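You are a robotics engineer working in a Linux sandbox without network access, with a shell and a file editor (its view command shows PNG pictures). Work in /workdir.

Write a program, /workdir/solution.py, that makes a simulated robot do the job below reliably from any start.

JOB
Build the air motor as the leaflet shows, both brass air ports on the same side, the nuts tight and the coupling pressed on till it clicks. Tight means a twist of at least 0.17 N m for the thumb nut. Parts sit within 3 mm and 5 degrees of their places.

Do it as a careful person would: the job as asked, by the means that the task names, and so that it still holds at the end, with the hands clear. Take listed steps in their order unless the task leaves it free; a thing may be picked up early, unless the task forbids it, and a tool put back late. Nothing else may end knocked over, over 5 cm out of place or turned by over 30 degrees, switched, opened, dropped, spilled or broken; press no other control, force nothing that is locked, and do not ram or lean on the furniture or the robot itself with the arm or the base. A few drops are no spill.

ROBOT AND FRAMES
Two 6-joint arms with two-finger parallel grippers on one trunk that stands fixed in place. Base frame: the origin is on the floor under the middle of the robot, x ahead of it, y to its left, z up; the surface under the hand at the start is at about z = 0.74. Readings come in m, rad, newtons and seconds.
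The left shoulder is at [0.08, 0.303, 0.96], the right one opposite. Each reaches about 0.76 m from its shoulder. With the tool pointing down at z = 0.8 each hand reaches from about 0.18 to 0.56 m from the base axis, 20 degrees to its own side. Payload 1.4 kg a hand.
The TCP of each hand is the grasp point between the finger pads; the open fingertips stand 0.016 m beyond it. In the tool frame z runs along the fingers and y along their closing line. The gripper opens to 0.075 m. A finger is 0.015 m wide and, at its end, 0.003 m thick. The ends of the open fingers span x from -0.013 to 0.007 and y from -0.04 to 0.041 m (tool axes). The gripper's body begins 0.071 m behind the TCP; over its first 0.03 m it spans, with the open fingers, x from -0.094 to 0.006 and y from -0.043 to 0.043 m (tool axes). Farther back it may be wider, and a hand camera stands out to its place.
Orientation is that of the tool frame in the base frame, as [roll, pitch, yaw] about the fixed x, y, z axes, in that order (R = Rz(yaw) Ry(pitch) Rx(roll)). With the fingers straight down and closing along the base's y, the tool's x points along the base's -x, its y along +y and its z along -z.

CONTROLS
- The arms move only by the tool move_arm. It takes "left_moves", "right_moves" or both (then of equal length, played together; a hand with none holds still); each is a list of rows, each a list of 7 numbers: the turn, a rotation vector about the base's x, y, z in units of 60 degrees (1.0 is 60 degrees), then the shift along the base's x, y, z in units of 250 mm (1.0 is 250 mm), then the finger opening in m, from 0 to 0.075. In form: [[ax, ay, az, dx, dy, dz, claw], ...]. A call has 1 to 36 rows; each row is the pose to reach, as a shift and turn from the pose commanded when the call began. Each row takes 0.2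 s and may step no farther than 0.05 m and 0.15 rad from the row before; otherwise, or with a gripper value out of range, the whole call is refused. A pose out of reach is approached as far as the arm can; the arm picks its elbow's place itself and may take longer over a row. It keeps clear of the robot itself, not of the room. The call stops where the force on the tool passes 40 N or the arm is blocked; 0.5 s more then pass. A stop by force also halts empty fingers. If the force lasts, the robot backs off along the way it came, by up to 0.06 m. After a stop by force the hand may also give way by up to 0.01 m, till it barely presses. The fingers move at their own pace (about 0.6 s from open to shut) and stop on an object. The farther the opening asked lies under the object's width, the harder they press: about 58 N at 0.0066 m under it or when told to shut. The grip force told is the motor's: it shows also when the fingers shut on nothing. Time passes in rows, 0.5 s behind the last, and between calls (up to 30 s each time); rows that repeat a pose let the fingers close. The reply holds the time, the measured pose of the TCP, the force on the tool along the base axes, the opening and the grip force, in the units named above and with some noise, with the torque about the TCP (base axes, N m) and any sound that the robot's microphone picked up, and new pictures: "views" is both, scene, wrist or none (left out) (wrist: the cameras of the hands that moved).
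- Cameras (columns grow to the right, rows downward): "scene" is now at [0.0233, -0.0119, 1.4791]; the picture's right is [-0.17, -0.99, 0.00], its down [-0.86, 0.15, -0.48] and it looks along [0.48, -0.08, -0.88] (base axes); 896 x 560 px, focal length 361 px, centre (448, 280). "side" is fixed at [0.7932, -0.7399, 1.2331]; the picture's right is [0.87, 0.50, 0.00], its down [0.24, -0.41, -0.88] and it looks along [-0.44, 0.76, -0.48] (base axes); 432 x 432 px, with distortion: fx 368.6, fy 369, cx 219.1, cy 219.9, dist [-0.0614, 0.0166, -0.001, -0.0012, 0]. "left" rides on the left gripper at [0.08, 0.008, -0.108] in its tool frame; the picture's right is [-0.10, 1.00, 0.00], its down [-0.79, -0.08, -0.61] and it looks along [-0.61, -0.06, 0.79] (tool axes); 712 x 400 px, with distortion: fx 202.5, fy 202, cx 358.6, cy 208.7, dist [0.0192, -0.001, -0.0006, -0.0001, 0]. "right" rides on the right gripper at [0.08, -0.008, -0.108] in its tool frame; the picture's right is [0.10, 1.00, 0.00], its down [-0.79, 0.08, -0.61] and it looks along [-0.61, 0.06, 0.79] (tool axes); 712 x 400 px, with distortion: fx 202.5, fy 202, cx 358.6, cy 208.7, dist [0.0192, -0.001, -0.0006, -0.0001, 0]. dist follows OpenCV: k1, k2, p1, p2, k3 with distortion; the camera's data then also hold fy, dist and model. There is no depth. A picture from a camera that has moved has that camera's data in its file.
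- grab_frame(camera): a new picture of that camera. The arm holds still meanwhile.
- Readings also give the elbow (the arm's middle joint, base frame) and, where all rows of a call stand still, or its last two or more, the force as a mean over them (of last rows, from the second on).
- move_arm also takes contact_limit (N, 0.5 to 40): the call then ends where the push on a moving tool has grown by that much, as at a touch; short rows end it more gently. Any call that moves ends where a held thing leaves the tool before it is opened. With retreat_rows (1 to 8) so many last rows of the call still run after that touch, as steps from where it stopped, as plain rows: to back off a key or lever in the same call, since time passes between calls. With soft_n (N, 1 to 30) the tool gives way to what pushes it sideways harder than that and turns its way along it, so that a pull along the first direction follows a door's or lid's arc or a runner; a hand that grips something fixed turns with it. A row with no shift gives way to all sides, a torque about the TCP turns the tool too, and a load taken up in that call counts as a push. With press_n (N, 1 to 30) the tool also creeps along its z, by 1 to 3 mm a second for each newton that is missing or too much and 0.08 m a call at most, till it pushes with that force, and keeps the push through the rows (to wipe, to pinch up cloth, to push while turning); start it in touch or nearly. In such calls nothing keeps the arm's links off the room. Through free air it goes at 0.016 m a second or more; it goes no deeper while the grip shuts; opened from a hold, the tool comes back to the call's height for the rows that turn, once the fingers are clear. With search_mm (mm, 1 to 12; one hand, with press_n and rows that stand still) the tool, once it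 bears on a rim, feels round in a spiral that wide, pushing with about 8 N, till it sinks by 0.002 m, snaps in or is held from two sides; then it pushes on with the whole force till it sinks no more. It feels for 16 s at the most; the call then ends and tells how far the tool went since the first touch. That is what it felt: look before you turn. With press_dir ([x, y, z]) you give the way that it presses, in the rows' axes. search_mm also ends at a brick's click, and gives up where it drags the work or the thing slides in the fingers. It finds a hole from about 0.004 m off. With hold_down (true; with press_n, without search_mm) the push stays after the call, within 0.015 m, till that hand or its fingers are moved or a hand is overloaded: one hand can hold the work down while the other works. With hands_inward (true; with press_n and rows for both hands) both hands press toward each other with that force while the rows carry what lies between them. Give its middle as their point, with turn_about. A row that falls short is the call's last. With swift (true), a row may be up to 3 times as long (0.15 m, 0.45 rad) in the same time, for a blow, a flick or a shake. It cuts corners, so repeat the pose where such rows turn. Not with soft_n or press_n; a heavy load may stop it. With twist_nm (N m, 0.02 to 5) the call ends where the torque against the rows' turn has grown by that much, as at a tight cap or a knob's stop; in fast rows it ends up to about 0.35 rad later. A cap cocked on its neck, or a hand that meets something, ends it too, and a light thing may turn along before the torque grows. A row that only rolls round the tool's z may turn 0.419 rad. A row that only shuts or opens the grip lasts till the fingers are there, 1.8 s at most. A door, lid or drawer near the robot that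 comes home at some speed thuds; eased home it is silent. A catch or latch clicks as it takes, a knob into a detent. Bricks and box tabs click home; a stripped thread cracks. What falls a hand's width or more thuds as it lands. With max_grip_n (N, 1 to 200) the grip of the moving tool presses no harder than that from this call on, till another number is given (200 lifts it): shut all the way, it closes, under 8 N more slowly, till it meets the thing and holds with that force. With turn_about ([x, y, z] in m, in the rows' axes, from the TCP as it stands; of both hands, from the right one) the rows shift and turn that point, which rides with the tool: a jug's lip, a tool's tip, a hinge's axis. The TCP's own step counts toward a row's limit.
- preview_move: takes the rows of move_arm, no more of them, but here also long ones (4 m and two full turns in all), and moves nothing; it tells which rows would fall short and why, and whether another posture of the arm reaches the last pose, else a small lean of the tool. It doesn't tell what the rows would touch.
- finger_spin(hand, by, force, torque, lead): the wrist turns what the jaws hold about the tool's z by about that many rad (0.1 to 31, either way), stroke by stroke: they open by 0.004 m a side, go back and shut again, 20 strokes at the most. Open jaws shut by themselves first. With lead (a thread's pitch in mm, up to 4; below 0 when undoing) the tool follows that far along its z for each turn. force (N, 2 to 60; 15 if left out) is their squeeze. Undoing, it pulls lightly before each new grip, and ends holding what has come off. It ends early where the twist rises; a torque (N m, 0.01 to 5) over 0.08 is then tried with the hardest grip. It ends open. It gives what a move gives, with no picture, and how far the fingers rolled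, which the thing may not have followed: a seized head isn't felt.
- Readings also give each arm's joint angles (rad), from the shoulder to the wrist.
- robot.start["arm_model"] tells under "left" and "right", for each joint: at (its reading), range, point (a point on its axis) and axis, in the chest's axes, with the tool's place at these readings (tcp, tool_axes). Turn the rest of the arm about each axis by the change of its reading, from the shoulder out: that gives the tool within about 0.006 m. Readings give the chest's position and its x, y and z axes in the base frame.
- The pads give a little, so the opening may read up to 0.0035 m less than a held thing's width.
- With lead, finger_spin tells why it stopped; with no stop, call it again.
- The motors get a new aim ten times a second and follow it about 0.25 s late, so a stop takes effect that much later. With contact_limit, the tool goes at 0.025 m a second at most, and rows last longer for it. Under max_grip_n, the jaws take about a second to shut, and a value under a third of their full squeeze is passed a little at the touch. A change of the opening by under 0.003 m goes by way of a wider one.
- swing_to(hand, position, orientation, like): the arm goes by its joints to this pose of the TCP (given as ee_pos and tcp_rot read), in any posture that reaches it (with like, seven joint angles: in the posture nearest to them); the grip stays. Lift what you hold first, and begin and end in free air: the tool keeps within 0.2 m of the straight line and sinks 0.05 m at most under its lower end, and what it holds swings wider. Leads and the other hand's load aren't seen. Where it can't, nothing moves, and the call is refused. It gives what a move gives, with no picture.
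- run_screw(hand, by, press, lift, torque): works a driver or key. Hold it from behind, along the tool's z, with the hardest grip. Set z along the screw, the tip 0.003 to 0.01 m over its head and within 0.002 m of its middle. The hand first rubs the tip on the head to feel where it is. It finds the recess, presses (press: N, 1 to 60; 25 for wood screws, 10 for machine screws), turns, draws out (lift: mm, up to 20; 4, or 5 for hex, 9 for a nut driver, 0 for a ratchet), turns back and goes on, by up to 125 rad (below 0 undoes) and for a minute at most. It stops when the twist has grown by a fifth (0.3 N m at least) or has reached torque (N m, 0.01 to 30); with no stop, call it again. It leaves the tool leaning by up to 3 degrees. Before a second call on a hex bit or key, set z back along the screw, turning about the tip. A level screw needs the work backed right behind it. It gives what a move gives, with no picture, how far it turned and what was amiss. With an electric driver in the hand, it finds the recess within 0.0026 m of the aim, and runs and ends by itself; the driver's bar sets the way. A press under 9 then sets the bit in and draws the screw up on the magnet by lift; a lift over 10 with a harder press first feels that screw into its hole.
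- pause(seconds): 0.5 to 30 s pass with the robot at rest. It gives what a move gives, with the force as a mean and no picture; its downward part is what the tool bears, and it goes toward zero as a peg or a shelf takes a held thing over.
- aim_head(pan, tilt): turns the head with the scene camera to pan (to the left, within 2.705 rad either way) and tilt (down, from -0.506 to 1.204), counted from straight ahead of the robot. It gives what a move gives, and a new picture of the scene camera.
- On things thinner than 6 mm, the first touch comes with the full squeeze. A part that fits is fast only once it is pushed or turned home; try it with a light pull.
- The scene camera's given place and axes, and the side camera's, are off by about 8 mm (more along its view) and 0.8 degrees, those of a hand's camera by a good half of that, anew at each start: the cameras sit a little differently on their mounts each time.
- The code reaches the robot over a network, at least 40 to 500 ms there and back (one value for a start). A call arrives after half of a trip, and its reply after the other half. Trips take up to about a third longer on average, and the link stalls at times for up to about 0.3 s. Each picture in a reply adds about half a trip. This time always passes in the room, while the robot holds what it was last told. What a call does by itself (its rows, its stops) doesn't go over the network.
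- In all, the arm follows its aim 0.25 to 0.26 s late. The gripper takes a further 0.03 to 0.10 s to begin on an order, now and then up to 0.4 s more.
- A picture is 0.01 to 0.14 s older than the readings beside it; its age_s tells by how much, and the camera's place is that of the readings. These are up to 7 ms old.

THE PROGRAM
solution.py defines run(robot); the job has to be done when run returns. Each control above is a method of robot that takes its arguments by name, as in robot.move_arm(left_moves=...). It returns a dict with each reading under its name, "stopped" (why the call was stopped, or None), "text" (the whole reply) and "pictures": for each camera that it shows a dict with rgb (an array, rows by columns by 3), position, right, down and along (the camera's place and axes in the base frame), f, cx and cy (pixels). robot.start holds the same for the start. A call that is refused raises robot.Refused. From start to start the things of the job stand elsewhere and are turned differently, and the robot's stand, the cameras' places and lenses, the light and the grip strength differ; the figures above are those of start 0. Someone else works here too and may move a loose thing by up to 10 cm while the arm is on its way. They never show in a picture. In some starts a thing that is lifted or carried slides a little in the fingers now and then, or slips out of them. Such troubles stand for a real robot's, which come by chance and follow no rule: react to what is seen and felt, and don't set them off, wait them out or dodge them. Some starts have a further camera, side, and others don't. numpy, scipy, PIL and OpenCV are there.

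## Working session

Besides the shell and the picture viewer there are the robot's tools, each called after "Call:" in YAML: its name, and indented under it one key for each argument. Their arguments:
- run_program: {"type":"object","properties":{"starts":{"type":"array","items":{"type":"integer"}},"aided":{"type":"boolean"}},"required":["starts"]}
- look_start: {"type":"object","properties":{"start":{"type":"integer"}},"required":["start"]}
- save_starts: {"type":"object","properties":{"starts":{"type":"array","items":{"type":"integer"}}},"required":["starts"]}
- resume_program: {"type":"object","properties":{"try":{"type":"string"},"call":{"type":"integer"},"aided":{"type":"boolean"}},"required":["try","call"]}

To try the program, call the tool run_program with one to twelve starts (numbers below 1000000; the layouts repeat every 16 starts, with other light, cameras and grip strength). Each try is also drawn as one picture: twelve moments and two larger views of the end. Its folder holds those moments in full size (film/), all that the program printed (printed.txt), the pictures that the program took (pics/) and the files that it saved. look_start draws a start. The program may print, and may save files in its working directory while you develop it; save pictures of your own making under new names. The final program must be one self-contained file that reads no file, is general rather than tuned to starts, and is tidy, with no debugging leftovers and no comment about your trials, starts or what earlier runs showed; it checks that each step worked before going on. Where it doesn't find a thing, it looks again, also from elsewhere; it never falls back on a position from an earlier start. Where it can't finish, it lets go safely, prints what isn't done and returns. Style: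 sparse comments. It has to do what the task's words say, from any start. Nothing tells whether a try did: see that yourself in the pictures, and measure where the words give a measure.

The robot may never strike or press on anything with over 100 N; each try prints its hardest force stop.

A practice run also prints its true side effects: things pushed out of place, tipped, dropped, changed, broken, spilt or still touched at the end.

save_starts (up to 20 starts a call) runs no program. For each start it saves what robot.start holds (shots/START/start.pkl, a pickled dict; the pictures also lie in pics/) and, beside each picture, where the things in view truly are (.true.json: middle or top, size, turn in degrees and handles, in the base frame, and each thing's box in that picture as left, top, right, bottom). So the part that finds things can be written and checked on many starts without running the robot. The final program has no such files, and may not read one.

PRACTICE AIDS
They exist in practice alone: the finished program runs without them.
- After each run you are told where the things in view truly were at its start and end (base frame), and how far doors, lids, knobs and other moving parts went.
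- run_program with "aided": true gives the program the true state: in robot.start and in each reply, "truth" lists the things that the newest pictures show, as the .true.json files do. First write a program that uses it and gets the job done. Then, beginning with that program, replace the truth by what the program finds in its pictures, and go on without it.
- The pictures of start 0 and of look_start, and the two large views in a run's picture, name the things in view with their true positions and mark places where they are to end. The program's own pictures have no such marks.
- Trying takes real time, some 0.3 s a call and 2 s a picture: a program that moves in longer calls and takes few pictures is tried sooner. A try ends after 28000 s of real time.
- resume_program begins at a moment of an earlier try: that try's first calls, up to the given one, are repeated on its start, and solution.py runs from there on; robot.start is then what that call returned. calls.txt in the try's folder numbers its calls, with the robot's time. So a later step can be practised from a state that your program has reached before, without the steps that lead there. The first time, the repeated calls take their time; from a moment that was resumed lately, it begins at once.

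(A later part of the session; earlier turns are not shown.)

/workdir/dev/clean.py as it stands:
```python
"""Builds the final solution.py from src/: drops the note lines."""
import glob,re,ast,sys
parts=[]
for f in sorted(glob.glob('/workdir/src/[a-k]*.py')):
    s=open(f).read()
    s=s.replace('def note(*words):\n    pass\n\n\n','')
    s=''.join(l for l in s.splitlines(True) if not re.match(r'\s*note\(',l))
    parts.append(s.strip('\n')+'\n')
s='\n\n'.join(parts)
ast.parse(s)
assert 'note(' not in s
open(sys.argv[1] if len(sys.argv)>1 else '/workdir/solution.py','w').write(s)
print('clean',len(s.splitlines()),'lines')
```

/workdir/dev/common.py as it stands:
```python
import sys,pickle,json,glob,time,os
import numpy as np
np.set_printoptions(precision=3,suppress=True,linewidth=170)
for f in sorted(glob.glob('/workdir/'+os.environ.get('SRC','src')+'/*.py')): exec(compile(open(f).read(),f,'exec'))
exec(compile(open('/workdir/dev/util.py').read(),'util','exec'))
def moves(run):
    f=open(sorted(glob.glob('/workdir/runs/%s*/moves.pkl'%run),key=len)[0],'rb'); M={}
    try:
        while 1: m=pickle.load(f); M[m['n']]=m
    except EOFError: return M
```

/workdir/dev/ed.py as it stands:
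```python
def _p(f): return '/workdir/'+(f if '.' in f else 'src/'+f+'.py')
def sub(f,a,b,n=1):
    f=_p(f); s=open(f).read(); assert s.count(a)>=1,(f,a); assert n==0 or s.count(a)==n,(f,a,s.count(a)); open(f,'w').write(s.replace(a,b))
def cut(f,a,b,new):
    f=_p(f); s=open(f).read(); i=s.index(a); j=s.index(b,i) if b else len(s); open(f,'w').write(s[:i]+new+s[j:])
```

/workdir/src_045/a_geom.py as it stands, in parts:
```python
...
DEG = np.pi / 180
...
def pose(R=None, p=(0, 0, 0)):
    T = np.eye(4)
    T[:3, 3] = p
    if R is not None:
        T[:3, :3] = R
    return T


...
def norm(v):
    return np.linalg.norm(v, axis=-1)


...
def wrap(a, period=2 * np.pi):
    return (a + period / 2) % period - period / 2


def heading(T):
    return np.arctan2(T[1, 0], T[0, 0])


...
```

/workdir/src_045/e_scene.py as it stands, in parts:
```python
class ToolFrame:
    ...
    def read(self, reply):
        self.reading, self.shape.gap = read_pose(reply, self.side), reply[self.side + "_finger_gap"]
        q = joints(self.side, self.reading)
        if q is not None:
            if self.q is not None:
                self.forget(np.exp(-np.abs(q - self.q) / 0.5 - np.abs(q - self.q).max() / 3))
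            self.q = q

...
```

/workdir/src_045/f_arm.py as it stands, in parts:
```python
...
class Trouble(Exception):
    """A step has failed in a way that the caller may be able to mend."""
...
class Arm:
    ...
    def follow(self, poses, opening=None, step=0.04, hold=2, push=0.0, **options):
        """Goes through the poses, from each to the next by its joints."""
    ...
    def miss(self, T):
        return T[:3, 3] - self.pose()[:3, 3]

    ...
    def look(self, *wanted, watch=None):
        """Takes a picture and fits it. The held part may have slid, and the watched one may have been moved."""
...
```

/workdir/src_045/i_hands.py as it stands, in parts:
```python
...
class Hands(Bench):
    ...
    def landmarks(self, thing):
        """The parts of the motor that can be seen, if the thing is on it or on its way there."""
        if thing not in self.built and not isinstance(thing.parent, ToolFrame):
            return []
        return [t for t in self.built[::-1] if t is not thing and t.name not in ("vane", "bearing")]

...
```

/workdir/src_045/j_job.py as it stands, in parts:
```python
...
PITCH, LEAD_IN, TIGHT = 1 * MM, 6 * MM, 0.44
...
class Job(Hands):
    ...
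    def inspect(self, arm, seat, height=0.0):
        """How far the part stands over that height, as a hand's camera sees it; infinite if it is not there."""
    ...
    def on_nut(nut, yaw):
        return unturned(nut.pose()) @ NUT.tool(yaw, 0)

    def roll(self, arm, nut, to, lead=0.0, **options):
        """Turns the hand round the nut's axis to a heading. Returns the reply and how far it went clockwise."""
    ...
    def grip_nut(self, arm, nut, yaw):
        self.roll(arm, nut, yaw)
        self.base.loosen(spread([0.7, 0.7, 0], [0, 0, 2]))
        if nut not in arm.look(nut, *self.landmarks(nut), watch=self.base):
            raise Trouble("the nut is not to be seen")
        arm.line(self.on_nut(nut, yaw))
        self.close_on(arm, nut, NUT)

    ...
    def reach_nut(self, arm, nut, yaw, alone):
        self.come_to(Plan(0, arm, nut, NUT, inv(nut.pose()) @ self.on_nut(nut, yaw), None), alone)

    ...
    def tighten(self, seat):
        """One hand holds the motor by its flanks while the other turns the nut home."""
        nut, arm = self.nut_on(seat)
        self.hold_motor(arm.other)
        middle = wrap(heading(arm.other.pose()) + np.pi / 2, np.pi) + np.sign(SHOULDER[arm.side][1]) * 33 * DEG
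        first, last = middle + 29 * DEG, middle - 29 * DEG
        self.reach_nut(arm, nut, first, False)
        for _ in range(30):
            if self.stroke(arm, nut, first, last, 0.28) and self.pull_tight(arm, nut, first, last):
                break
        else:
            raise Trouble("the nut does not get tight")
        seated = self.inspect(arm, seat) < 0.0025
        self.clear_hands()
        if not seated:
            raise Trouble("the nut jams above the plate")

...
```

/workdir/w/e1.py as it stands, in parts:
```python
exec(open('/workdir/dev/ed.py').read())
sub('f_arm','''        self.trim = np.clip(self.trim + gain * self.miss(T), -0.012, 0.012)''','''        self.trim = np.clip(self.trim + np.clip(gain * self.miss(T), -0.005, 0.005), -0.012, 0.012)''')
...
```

View /workdir/w/a.png

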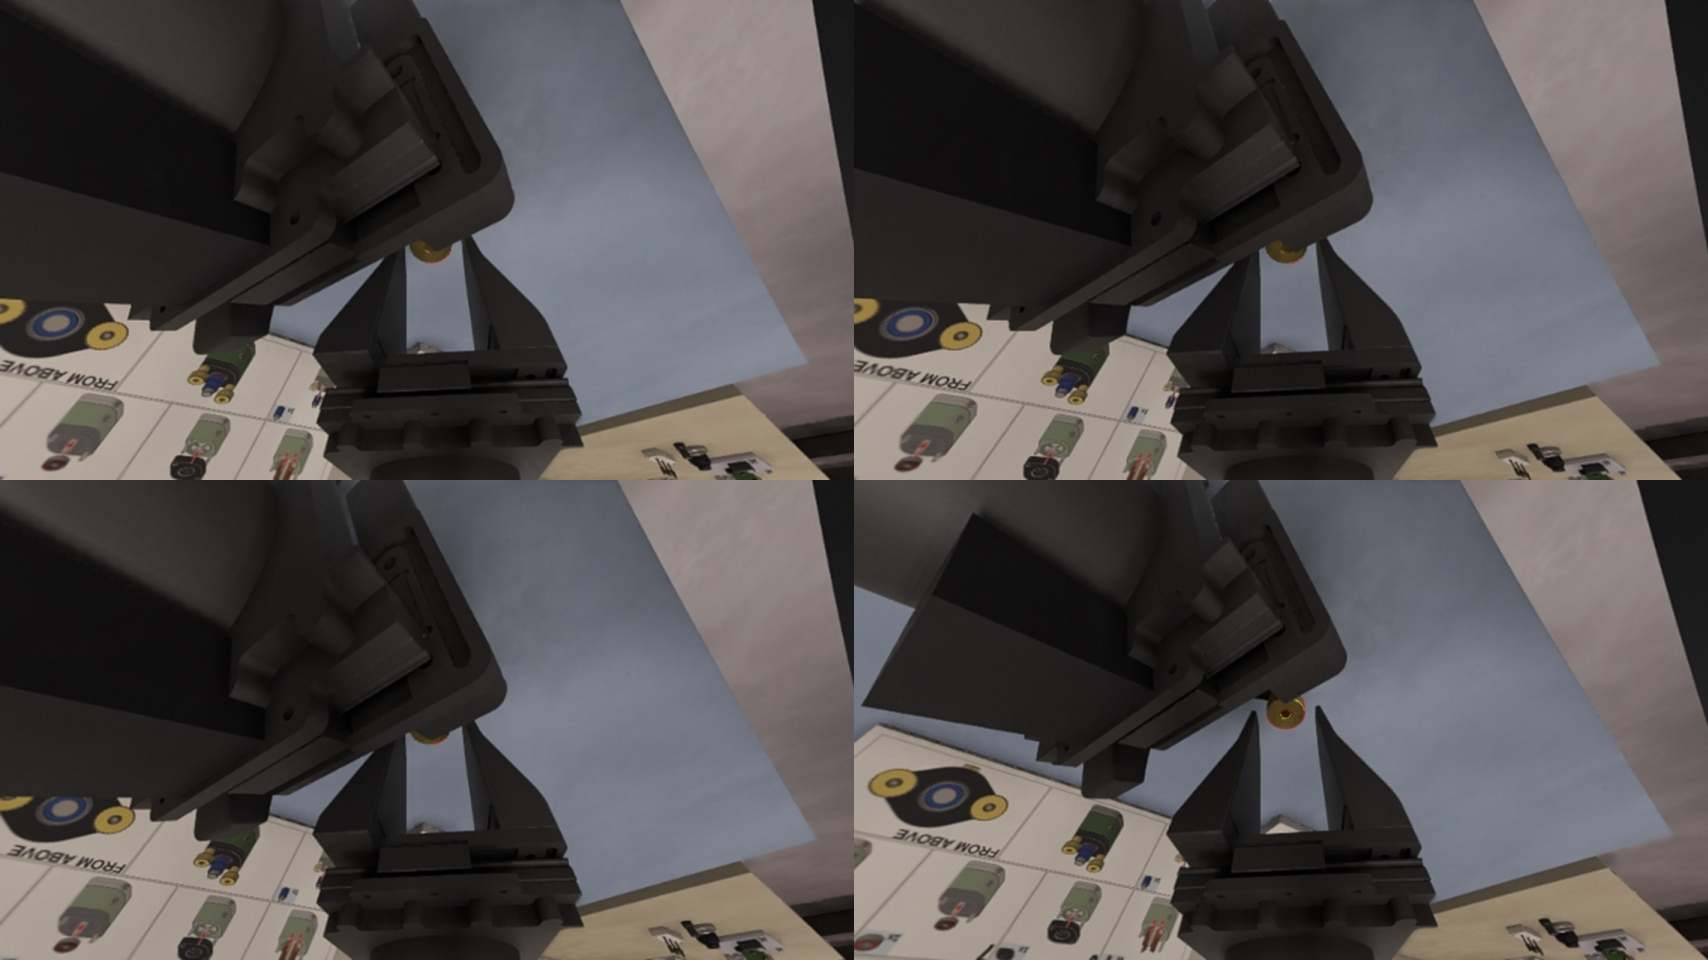

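```bash
cd /workdir && awk '$1>=185 && $1<=270' runs/049_start80/dev.log | cut -c1-230; for d in runs/049_start*/; do echo "== $d $(grep -c ' tight ' $d/dev.log) $(grep ' tight ' $d/dev.log | awk '{if($5>m)m=$5} END{print m}')"; grep -E "INSPECT bearing|  press|closed bearing" $d/dev.log | cut -c1-90; done
```

```text
 188  444.2   look r 4.3s nut 0.87/0.76/1 vane 0.71/0.04/1 vane 0.93/0.69/0 vane* 0.93/0.49/0  | dvan [0.1, 0.3, 0.1, 0.0, 0.0, 0.0] Eva[1.9, -4.3, 0.6] z6-45 y0
 188  444.2   at grip [0.3, -0.1, 0.2]
 189  447.0   closed vane 0.002
 191  448.7   look r 3.1s nut 0.90/0.74/0 nut 0.88/0.77/0 vane 0.75/0.08/1 vane* 0.94/0.51/0  | dvan [-0.0, 0.0, -0.0, 0.0, 0.0, 0.0] Eva[1.3, -4.6, 0.3] z25-64 y-1
 193  455.2   look r 5.6s cyli* 0.91/0.74/1 coup 0.85/0.62/1 nut 0.86/0.63/1 nut 0.84/0.65/0 base* 0.82/0.02/0 roto* 0.88/0.29/0 vane* 0.98/0.37/0  | dvan [-0.1, 0.0, -0.0, 0.1, 0.1, 0.0] Eva[2.4, -2.8, 0.7] z96-135 y-0 Ero[1.7, -
 197  461.8   MOVED vane vane [-5.3, 0.0, -3.7, 0.0, 6.8, 0.0] 0.99 > 0.89
 197  461.8   look r 1.3s cyli* 0.90/0.78/2 coup 0.88/0.64/1 nut 0.82/0.62/0 nut 0.81/0.53/0 base* 0.82/0.03/1 roto* 0.89/0.20/0 vane* 0.69/0.59/2  | dvan [-3.8, -0.0, -4.7, -0.0, 4.9, 0.0] Eva[-0.2, -2.7, -4.2] z60-100 y0 Ero[1.6
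 201  468.1   look r 1.3s cyli* 0.90/0.79/0 coup 0.87/0.66/0 nut 0.81/0.62/0 base* 0.82/0.02/1 nut 0.82/0.54/0 roto* 0.88/0.20/0 vane* 0.63/0.57/0  | dvan [-0.0, 0.0, 0.0, 0.0, 0.1, 0.1] Eva[0.3, -3.3, -4.3] z63-103 t5 y-0 Ero[1.6
 203  473.2   lined up [1.2, 0.4, 0.4] read-cmd [-0.8, -1.4, 0.9] F [0.0, -1.2, -1.2] Tq [0.02, 0.04, 0.03] gap 0.0020
 204  475.1   lower vane 33.5 [0.6, -2.4, 35.9] read-cmd [-0.7, 0.8, 3.4] F [-0.1, -0.3, 0.8] Tq [0.03, 0.09, 0.03] gap 0.0020
 205  480.2   wiggle 2.0 [-0.5, -2.2, 34.9] read-cmd [4.1, 3.6, 7.4] F [-0.7, -0.2, 2.4] Tq [0.0, 0.05, 0.03] gap 0.0020
 206  482.3   lower vane 26.0 [-1.6, -2.3, 35.1] read-cmd [1.2, 0.5, 10.0] F [0.1, 0.4, 3.9] Tq [-0.02, 0.13, 0.01] gap 0.0020
 207  487.4   wiggle 2.0 [-3.5, -3.2, 34.5] read-cmd [6.3, 5.0, 14.4] F [-0.5, -0.1, 6.1] Tq [-0.04, 0.06, 0.04] gap 0.0020
 208  492.6   wiggle 4.0 [-4.4, -4.5, 34.7] read-cmd [7.0, 5.9, 14.4] F [-1.4, 0.6, 6.7] Tq [-0.03, 0.03, -0.08] gap 0.0020
 212  497.2   look r 5.3s cyli* 0.91/0.79/2 coup 0.87/0.64/1 nut 0.84/0.61/1 base* 0.82/0.02/0 nut 0.83/0.53/1 roto* 0.87/0.20/0 vane* 0.71/0.52/1  | dvan [-1.3, 0.0, 0.2, -0.0, 1.5, 0.0] Eva[-0.1, -3.5, -4.4] z64-104 t6 y-1 Ero[2
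 214  502.5   lined up [0.2, 0.8, 0.4] read-cmd [-0.6, -0.3, 1.7] F [-0.1, -0.1, 0.4] Tq [0.0, 0.06, 0.0] gap 0.0020
 215  504.6   lower vane 33.5 [-0.0, -1.0, 34.9] read-cmd [-0.3, 0.7, 3.2] F [0.0, -0.8, 1.7] Tq [0.0, 0.05, 0.0] gap 0.0020
 216  506.7   lower vane 26.0 [-1.0, -1.0, 34.3] read-cmd [0.3, 0.7, 10.1] F [-0.7, 0.7, 5.6] Tq [-0.05, 0.04, -0.02] gap 0.0020
 217  511.8   wiggle 2.0 [-1.2, -1.3, 34.2] read-cmd [4.2, 4.2, 14.1] F [-2.0, 1.0, 6.7] Tq [-0.04, 0.0, -0.03] gap 0.0020
 218  516.9   wiggle 4.0 [-1.3, -1.7, 34.1] read-cmd [4.2, 4.5, 14.1] F [-2.9, 0.5, 6.8] Tq [-0.04, 0.01, -0.05] gap 0.0020
 222  521.5   look r 5.1s cyli* 0.90/0.80/1 coup 0.87/0.65/1 nut 0.82/0.60/0 base* 0.81/0.02/1 nut 0.83/0.50/0 roto* 0.87/0.18/2 vane* 0.63/0.57/0  | dvan [0.2, 0.0, -0.2, 0.0, -0.2, 0.1] Eva[0.2, -3.3, -4.9] z64-104 t7 y-1 Ero[1.
 224  526.6   lined up [0.4, 0.1, -0.4] read-cmd [0.4, 0.7, 2.7] F [-0.1, 0.4, 1.8] Tq [-0.02, -0.04, 0.03] gap 0.0020
 225  528.7   lower vane 33.5 [-0.6, -0.8, 34.3] read-cmd [0.8, 1.2, 3.2] F [0.1, -0.2, 1.4] Tq [-0.03, 0.02, -0.03] gap 0.0020
 226  530.8   lower vane 26.0 [-1.3, -0.5, 34.0] read-cmd [1.5, 0.9, 10.3] F [-1.0, 0.1, 5.2] Tq [-0.02, 0.06, -0.01] gap 0.0020
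 227  536.0   wiggle 2.0 [-2.1, -1.2, 33.7] read-cmd [5.8, 4.6, 13.6] F [-2.1, 0.4, 6.3] Tq [-0.07, -0.04, -0.05] gap 0.0020
 228  541.1   wiggle 4.0 [-2.1, -1.2, 33.8] read-cmd [6.0, 4.7, 13.7] F [-1.9, -0.4, 5.3] Tq [-0.03, -0.05, -0.03] gap 0.0020
 228  541.1 TROUBLE Trouble('the vane does not go in') 
 228  541.1 CHECKPOINT 228 trouble
 232  550.9   look h 7.2s plat* 0.87/0.91/0 cyli* 0.87/0.57/0 bear* 0.75/0.55/0 coup* 0.88/0.46/0 nut* 0.88/0.69/0 nut* 0.84/0.70/0 roto 0.93/0.49/0 vane 0.78/0.35/0 base 0.77/0.18/0 vane* 0.86/0.44/0 vane* 0.85/0.47/0 vane* 0.87/
 232  550.9 TURN 34.978657341783276 left
 234  558.5   look l 4.4s plat 0.88/0.94/1 cyli* 0.77/0.50/3 roto* 0.75/0.45/4 coup 0.83/0.53/0 base* 0.57/0.18/1 bear 0.82/0.59/4  | drot [-0.2, -1.4, -0.3, -0.1, -0.2, 0.2] Ero[1.9, -3.3, -0.1] z7-84 y1 Ecy[2.2, -3.3, 0.1] z16-5
 237  564.1   look l 2.4s cyli* 0.73/0.51/1 plat 0.90/0.95/1 roto* 0.68/0.30/3 base* 0.60/0.14/0 coup 0.82/0.47/0 bear 0.84/0.56/4  | drot [-0.2, -0.0, -0.2, 0.0, -0.0, -0.1] Ero[2.0, -3.4, -0.1] z7-84 y1 Ecy[2.2, -3.4, 0.1] z16-5
 241  570.7   MOVED base cylinder [-0.9, 1.1, 0.5, -0.2, 0.2, -0.2] 0.97 > 0.95
 241  570.7   look l 5.9s cyli* 0.72/0.49/3 plat 0.90/0.94/14 roto* 0.68/0.23/3 base* 0.60/0.15/0 bear 0.85/0.55/1 coup 0.82/0.42/0  | drot [0.9, 0.7, 0.1, 0.1, -0.0, -0.4] Ero[1.8, -3.6, -0.1] z7-84 y1 Ecy[1.9, -3.7, 0.1] z16-56 
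 241  570.7   at grip [-1.5, -0.0, 0.4]
 242  574.3   closed rotor 0.009
 247  580.8   look l 3.7s cyli* 0.65/0.52/1 coup 0.80/0.58/0 nut 0.86/0.73/2 roto* 0.62/0.21/1 base* 0.56/0.11/1 vane 0.78/0.29/1  | drot [-0.1, -0.4, 0.3, 0.1, 0.0, -0.8] Ero[1.7, -3.3, -0.1] z7-84 y-0 Ecy[2.0, -3.6, 0.1] z16-56 
 247  580.8   rotor [0.1, -0.5, 7.3] yaw 123.3 lean 0.4
 247  580.8 PICK vane right 0.81 [238.3, -438.8, 952.4] yaw 179.9 lean 179.7 [320.0, -12.8, 823.4] yaw -147.2 lean 143.0
 250  593.0   MOVED vane vane [3.2, 0.1, 5.2, -0.0, -3.8, 0.0] 1.06 > 0.92
 250  593.0   look r 5.0s cyli* 0.88/0.71/1 coup 0.87/0.66/1 nut 0.86/0.75/0 base* 0.80/0.01/0 roto* 0.89/0.30/1 vane* 0.85/0.40/2 bear 0.82/0.40/3  | dvan [2.8, -0.0, 5.4, -0.0, -3.3, 0.0] Eva[1.2, -3.4, 1.5] z100-140 t6 y0 Ero[1
 254  599.8   look r 5.1s cyli* 0.88/0.74/1 coup 0.87/0.66/0 nut 0.84/0.75/1 base* 0.82/0.02/0 roto* 0.88/0.16/1 vane* 0.59/0.57/0 vane 0.83/0.26/1  | dvan [-0.2, 0.0, 0.1, 0.0, 0.3, 0.0] Eva[0.9, -3.1, 0.7] z60-100 t3 y-0 Ero[1.6
 256  605.0   lined up [0.6, 0.6, 0.1] read-cmd [-1.0, 0.3, 0.8] F [0.5, 0.3, 0.5] Tq [-0.04, 0.0, -0.04] gap 0.0020
 257  606.9   lower vane 33.5 [-0.7, -0.5, 34.2] read-cmd [-0.4, 1.2, 1.5] F [-0.1, -0.3, -0.1] Tq [-0.05, 0.02, -0.05] gap 0.0020
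 258  609.0   lower vane 26.0 [-1.1, 0.1, 27.4] read-cmd [0.2, 1.0, 2.3] F [1.3, 0.4, 1.0] Tq [-0.03, 0.02, -0.01] gap 0.0020
 259  610.9   lower vane 20.0 [-1.1, -0.3, 21.0] read-cmd [0.0, 1.2, 1.8] F [-0.2, -0.6, 0.9] Tq [-0.06, 0.05, -0.07] gap 0.0020
 263  615.1   look r 4.8s cyli* 0.88/0.74/0 coup 0.87/0.66/0 nut 0.87/0.75/0 base* 0.83/0.02/0 roto* 0.88/0.20/1 vane 0.81/0.26/0 vane* 0.71/0.18/1  | dvan [-0.5, -0.6, 4.5, 1.0, -0.1, 0.6] Eva[-0.3, -4.6, 4.7] z16-55 y-1 Ero[1.4,
 263  615.1 INSPECT vane True [-0.1, -0.1, 4.1] yaw 0.5 lean 1.2
 263  615.1 CHECKPOINT 263 after vane 1
 263  615.1 STEP vane 2
 263  615.1 TURN 56.554084614499 left
 266  630.7   look l 2.9s cyli* 0.67/0.52/2 nut 0.90/0.80/2 roto* 0.77/0.55/0 nut 0.86/0.64/0 base* 0.55/0.30/0 coup 0.86/0.47/0  | drot [-0.7, -0.7, 0.3, -0.1, -0.1, -0.1] Ero[1.5, -2.9, 0.0] z7-84 y-0 Ecy[1.9, -3.3, 0.1] z16-56 
 269  636.2   look l 4.6s cyli* 0.69/0.50/2 nut 0.87/0.82/0 roto* 0.73/0.44/0 nut 0.86/0.67/0 base* 0.61/0.20/1  | drot [-0.4, -0.3, -0.0, -0.1, -0.1, -0.0] Ero[1.5, -2.9, 0.0] z7-84 y-0 Ecy[1.9, -3.3, 0.1] z16-56 y0
== runs/049_start80/ 45 0.56
  64  172.8   closed bearing 0.0246
  84  214.3   press [0.1, 0.3, -0.5] read-cmd [9.5, -5.7, 16.8] F [3.8, -2.5, 7.1] Tq [-0.
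  88  218.8 INSPECT bearing True [0.0, -0.1, 0.1] yaw -0.0 lean 1.4
 483 1089.2   closed bearing 0.0246
 503 1127.2   press [0.4, 0.1, -1.3] read-cmd [5.2, -5.6, 18.2] F [2.3, -2.3, 7.7] Tq [-0.
 507 1131.6 INSPECT bearing True [0.0, -0.0, 1.3] yaw -0.1 lean 4.6
== runs/049_start81/ 16 0.50
  62  172.8   closed bearing 0.0245
  82  215.9   press [0.2, 0.7, -0.7] read-cmd [8.5, -7.5, 19.7] F [-1.1, 1.9, 6.7] Tq [-0.
  86  220.4 INSPECT bearing True [-0.0, 0.0, -0.4] yaw 0.0 lean 1.5
 383  840.9   closed bearing 0.0246
 404  885.1   press [0.1, 0.3, -1.0] read-cmd [5.4, -6.8, 20.3] F [5.5, -6.2, 7.8] Tq [-0.
 408  889.6 INSPECT bearing True [0.1, -0.0, 0.3] yaw -0.0 lean 2.0
== runs/049_start83/ 55 0.59
  62  145.0   closed bearing 0.0245
  82  180.8   press [0.3, 1.0, 0.4] read-cmd [9.4, -7.3, 17.5] F [1.1, -0.2, 7.0] Tq [0.03
  86  184.3 INSPECT bearing True [-0.0, -0.0, -0.4] yaw -0.0 lean 2.7
 400  756.8   closed bearing 0.0245
 425  799.9   press [0.2, 0.7, -0.6] read-cmd [5.2, -6.4, 18.2] F [1.1, -0.8, 6.6] Tq [-0.
 429  803.6 INSPECT bearing True [0.2, -0.1, 0.6] yaw -0.0 lean 0.7
== runs/049_start84/ 46 0.53
  66  161.0   closed bearing 0.0247
  86  196.7   press [2.5, -1.0, 1.1] read-cmd [4.8, -5.3, 15.3] F [0.0, -1.4, 5.4] Tq [0.0
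  90  200.3 INSPECT bearing True [-0.0, -0.0, 0.0] yaw 0.0 lean 1.7
 387  754.2   closed bearing 0.0242
 408  791.2   press [0.4, 0.8, 0.7] read-cmd [3.3, -6.6, 15.9] F [-1.6, 0.6, 6.4] Tq [0.11
 412  794.8 INSPECT bearing True [-0.0, 0.1, -0.2] yaw -0.0 lean 1.9
== runs/049_start85/ 13 0.65
  60  144.8   closed bearing 0.0246
  79  175.1   press [0.1, -0.1, 0.2] read-cmd [8.2, -6.5, 16.7] F [-0.9, 0.5, 5.8] Tq [0.0
  83  178.9 INSPECT bearing True [0.0, -0.1, -0.1] yaw -0.0 lean 2.4
 380  715.4   closed bearing 0.0246
 400  749.0   press [-0.8, 0.5, -0.6] read-cmd [6.0, -6.5, 17.8] F [1.4, -1.1, 7.0] Tq [0.
 404  752.6 INSPECT bearing True [0.1, -0.2, 1.6] yaw -0.1 lean 4.8
== runs/049_start87/ 45 0.53
  60  174.7   closed bearing 0.0246
  80  217.7   press [2.8, -0.5, 0.0] read-cmd [5.4, -5.0, 16.6] F [-1.2, 2.3, 7.0] Tq [-0.
  84  222.5 INSPECT bearing True [0.0, -0.1, 0.5] yaw 0.0 lean 0.8
 428  985.1   closed bearing 0.0248
 448 1024.4   press [-0.4, 0.9, -0.6] read-cmd [5.3, -5.8, 15.9] F [0.4, 0.2, 6.5] Tq [-0.
 452 1029.2 INSPECT bearing True [0.0, 0.1, 1.3] yaw -0.1 lean 3.6
== runs/049_start89/ 42 0.54
  70  193.8   closed bearing 0.0247
  90  235.7   press [0.0, 1.9, 0.4] read-cmd [9.1, -8.1, 16.5] F [1.6, -1.1, 6.4] Tq [0.01
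  94  240.2 INSPECT bearing True [-0.0, 0.1, 0.2] yaw 0.0 lean 2.9
 416  933.7   closed bearing 0.0244
 436  974.1   press [0.1, 0.6, 0.1] read-cmd [5.1, -6.4, 15.7] F [0.3, -1.0, 6.6] Tq [0.05
 440  978.6 INSPECT bearing True [0.0, 0.1, 0.1] yaw -0.0 lean 3.0
== runs/049_start90/ 12 0.65
  63  161.1   closed bearing 0.0246
  83  199.3   press [0.0, 0.8, 0.4] read-cmd [8.1, -7.0, 16.0] F [2.0, -2.8, 6.6] Tq [0.0,
  87  203.4 INSPECT bearing True [-0.0, 0.0, -0.5] yaw 0.0 lean 1.4
 208  435.8   press [-0.8, 0.0, -0.8] read-cmd [7.0, 6.5, 12.7] F [-2.5, -1.1, 5.2] Tq [0.
 266  552.5   press [0.3, -0.2, -0.9] read-cmd [6.8, 7.1, 12.4] F [-0.8, 0.4, 4.0] Tq [-0.
 338  690.8   press [-0.1, -0.1, -1.1] read-cmd [6.4, 7.4, 13.3] F [-1.3, -1.0, 4.7] Tq [-
 411  831.3   press [-0.1, 0.2, -1.5] read-cmd [6.9, 5.9, 12.5] F [-0.5, -1.3, 3.5] Tq [-0
 489  987.4   closed bearing 0.0248
 509 1023.3   press [-0.4, -0.2, -0.6] read-cmd [5.2, -5.0, 18.1] F [-1.1, 1.1, 5.6] Tq [-
 513 1027.4 INSPECT bearing True [-0.2, -0.0, -0.4] yaw 0.0 lean 0.8
== runs/049_start91/ 16 0.55
  64  167.1   closed bearing 0.0244
  84  204.7   press [1.2, 0.1, 0.2] read-cmd [6.9, -6.4, 14.5] F [-1.1, 2.6, 4.9] Tq [-0.0
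  88  208.9 INSPECT bearing True [0.0, -0.1, -0.4] yaw -0.0 lean 2.1
 386  793.2   closed bearing 0.0243
 406  827.8   press [0.1, -0.9, -0.2] read-cmd [5.0, -5.7, 16.9] F [0.0, -0.4, 7.4] Tq [0.
 410  831.9 INSPECT bearing True [0.1, -0.1, 0.4] yaw -0.0 lean 2.4
== runs/049_start93/ 7 0.61
  79  183.8   closed bearing 0.0245
  99  221.7   press [0.5, 0.8, 0.1] read-cmd [7.4, -6.2, 16.2] F [0.6, 0.6, 6.4] Tq [-0.02
 103  225.5 INSPECT bearing True [-0.0, -0.0, -0.0] yaw -0.0 lean 1.7
 445  846.0   closed bearing 0.0245
 465  877.4   press [-1.6, -0.0, -0.6] read-cmd [6.1, -4.7, 17.0] F [1.0, -1.9, 6.7] Tq [0
 469  881.2 INSPECT bearing True [0.0, -0.0, 0.4] yaw -0.0 lean 2.2
== runs/049_start94/ 10 0.63
  76  186.3   closed bearing 0.0247
  96  228.9   press [0.7, 1.2, 0.2] read-cmd [8.4, -7.3, 16.4] F [1.1, -1.4, 6.8] Tq [0.07
 100  233.5 INSPECT bearing True [0.0, -0.0, 0.1] yaw -0.0 lean 2.3
 413  940.8   closed bearing 0.0248
 433  980.8   press [-0.5, 1.3, -0.5] read-cmd [4.8, -7.8, 19.2] F [0.9, -1.5, 6.8] Tq [0.
 437  985.5 INSPECT bearing True [0.1, 0.0, 1.1] yaw -0.0 lean 2.1
== runs/049_start95/ 8 0.53
 109  225.7   closed bearing 0.0248
 138  280.9   press [0.0, 0.7, 0.6] read-cmd [7.6, -7.1, 16.5] F [1.1, -2.2, 6.1] Tq [0.06
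 142  284.8 INSPECT bearing True [-0.0, -0.2, -0.5] yaw 0.0 lean 1.5
 459  857.5   closed bearing 0.0246
 479  891.0   press [0.4, 1.2, -0.0] read-cmd [3.6, -8.0, 18.1] F [-2.0, 1.6, 7.5] Tq [-0.
 483  894.7 INSPECT bearing True [0.1, 0.1, 0.9] yaw -0.0 lean 3.9
```

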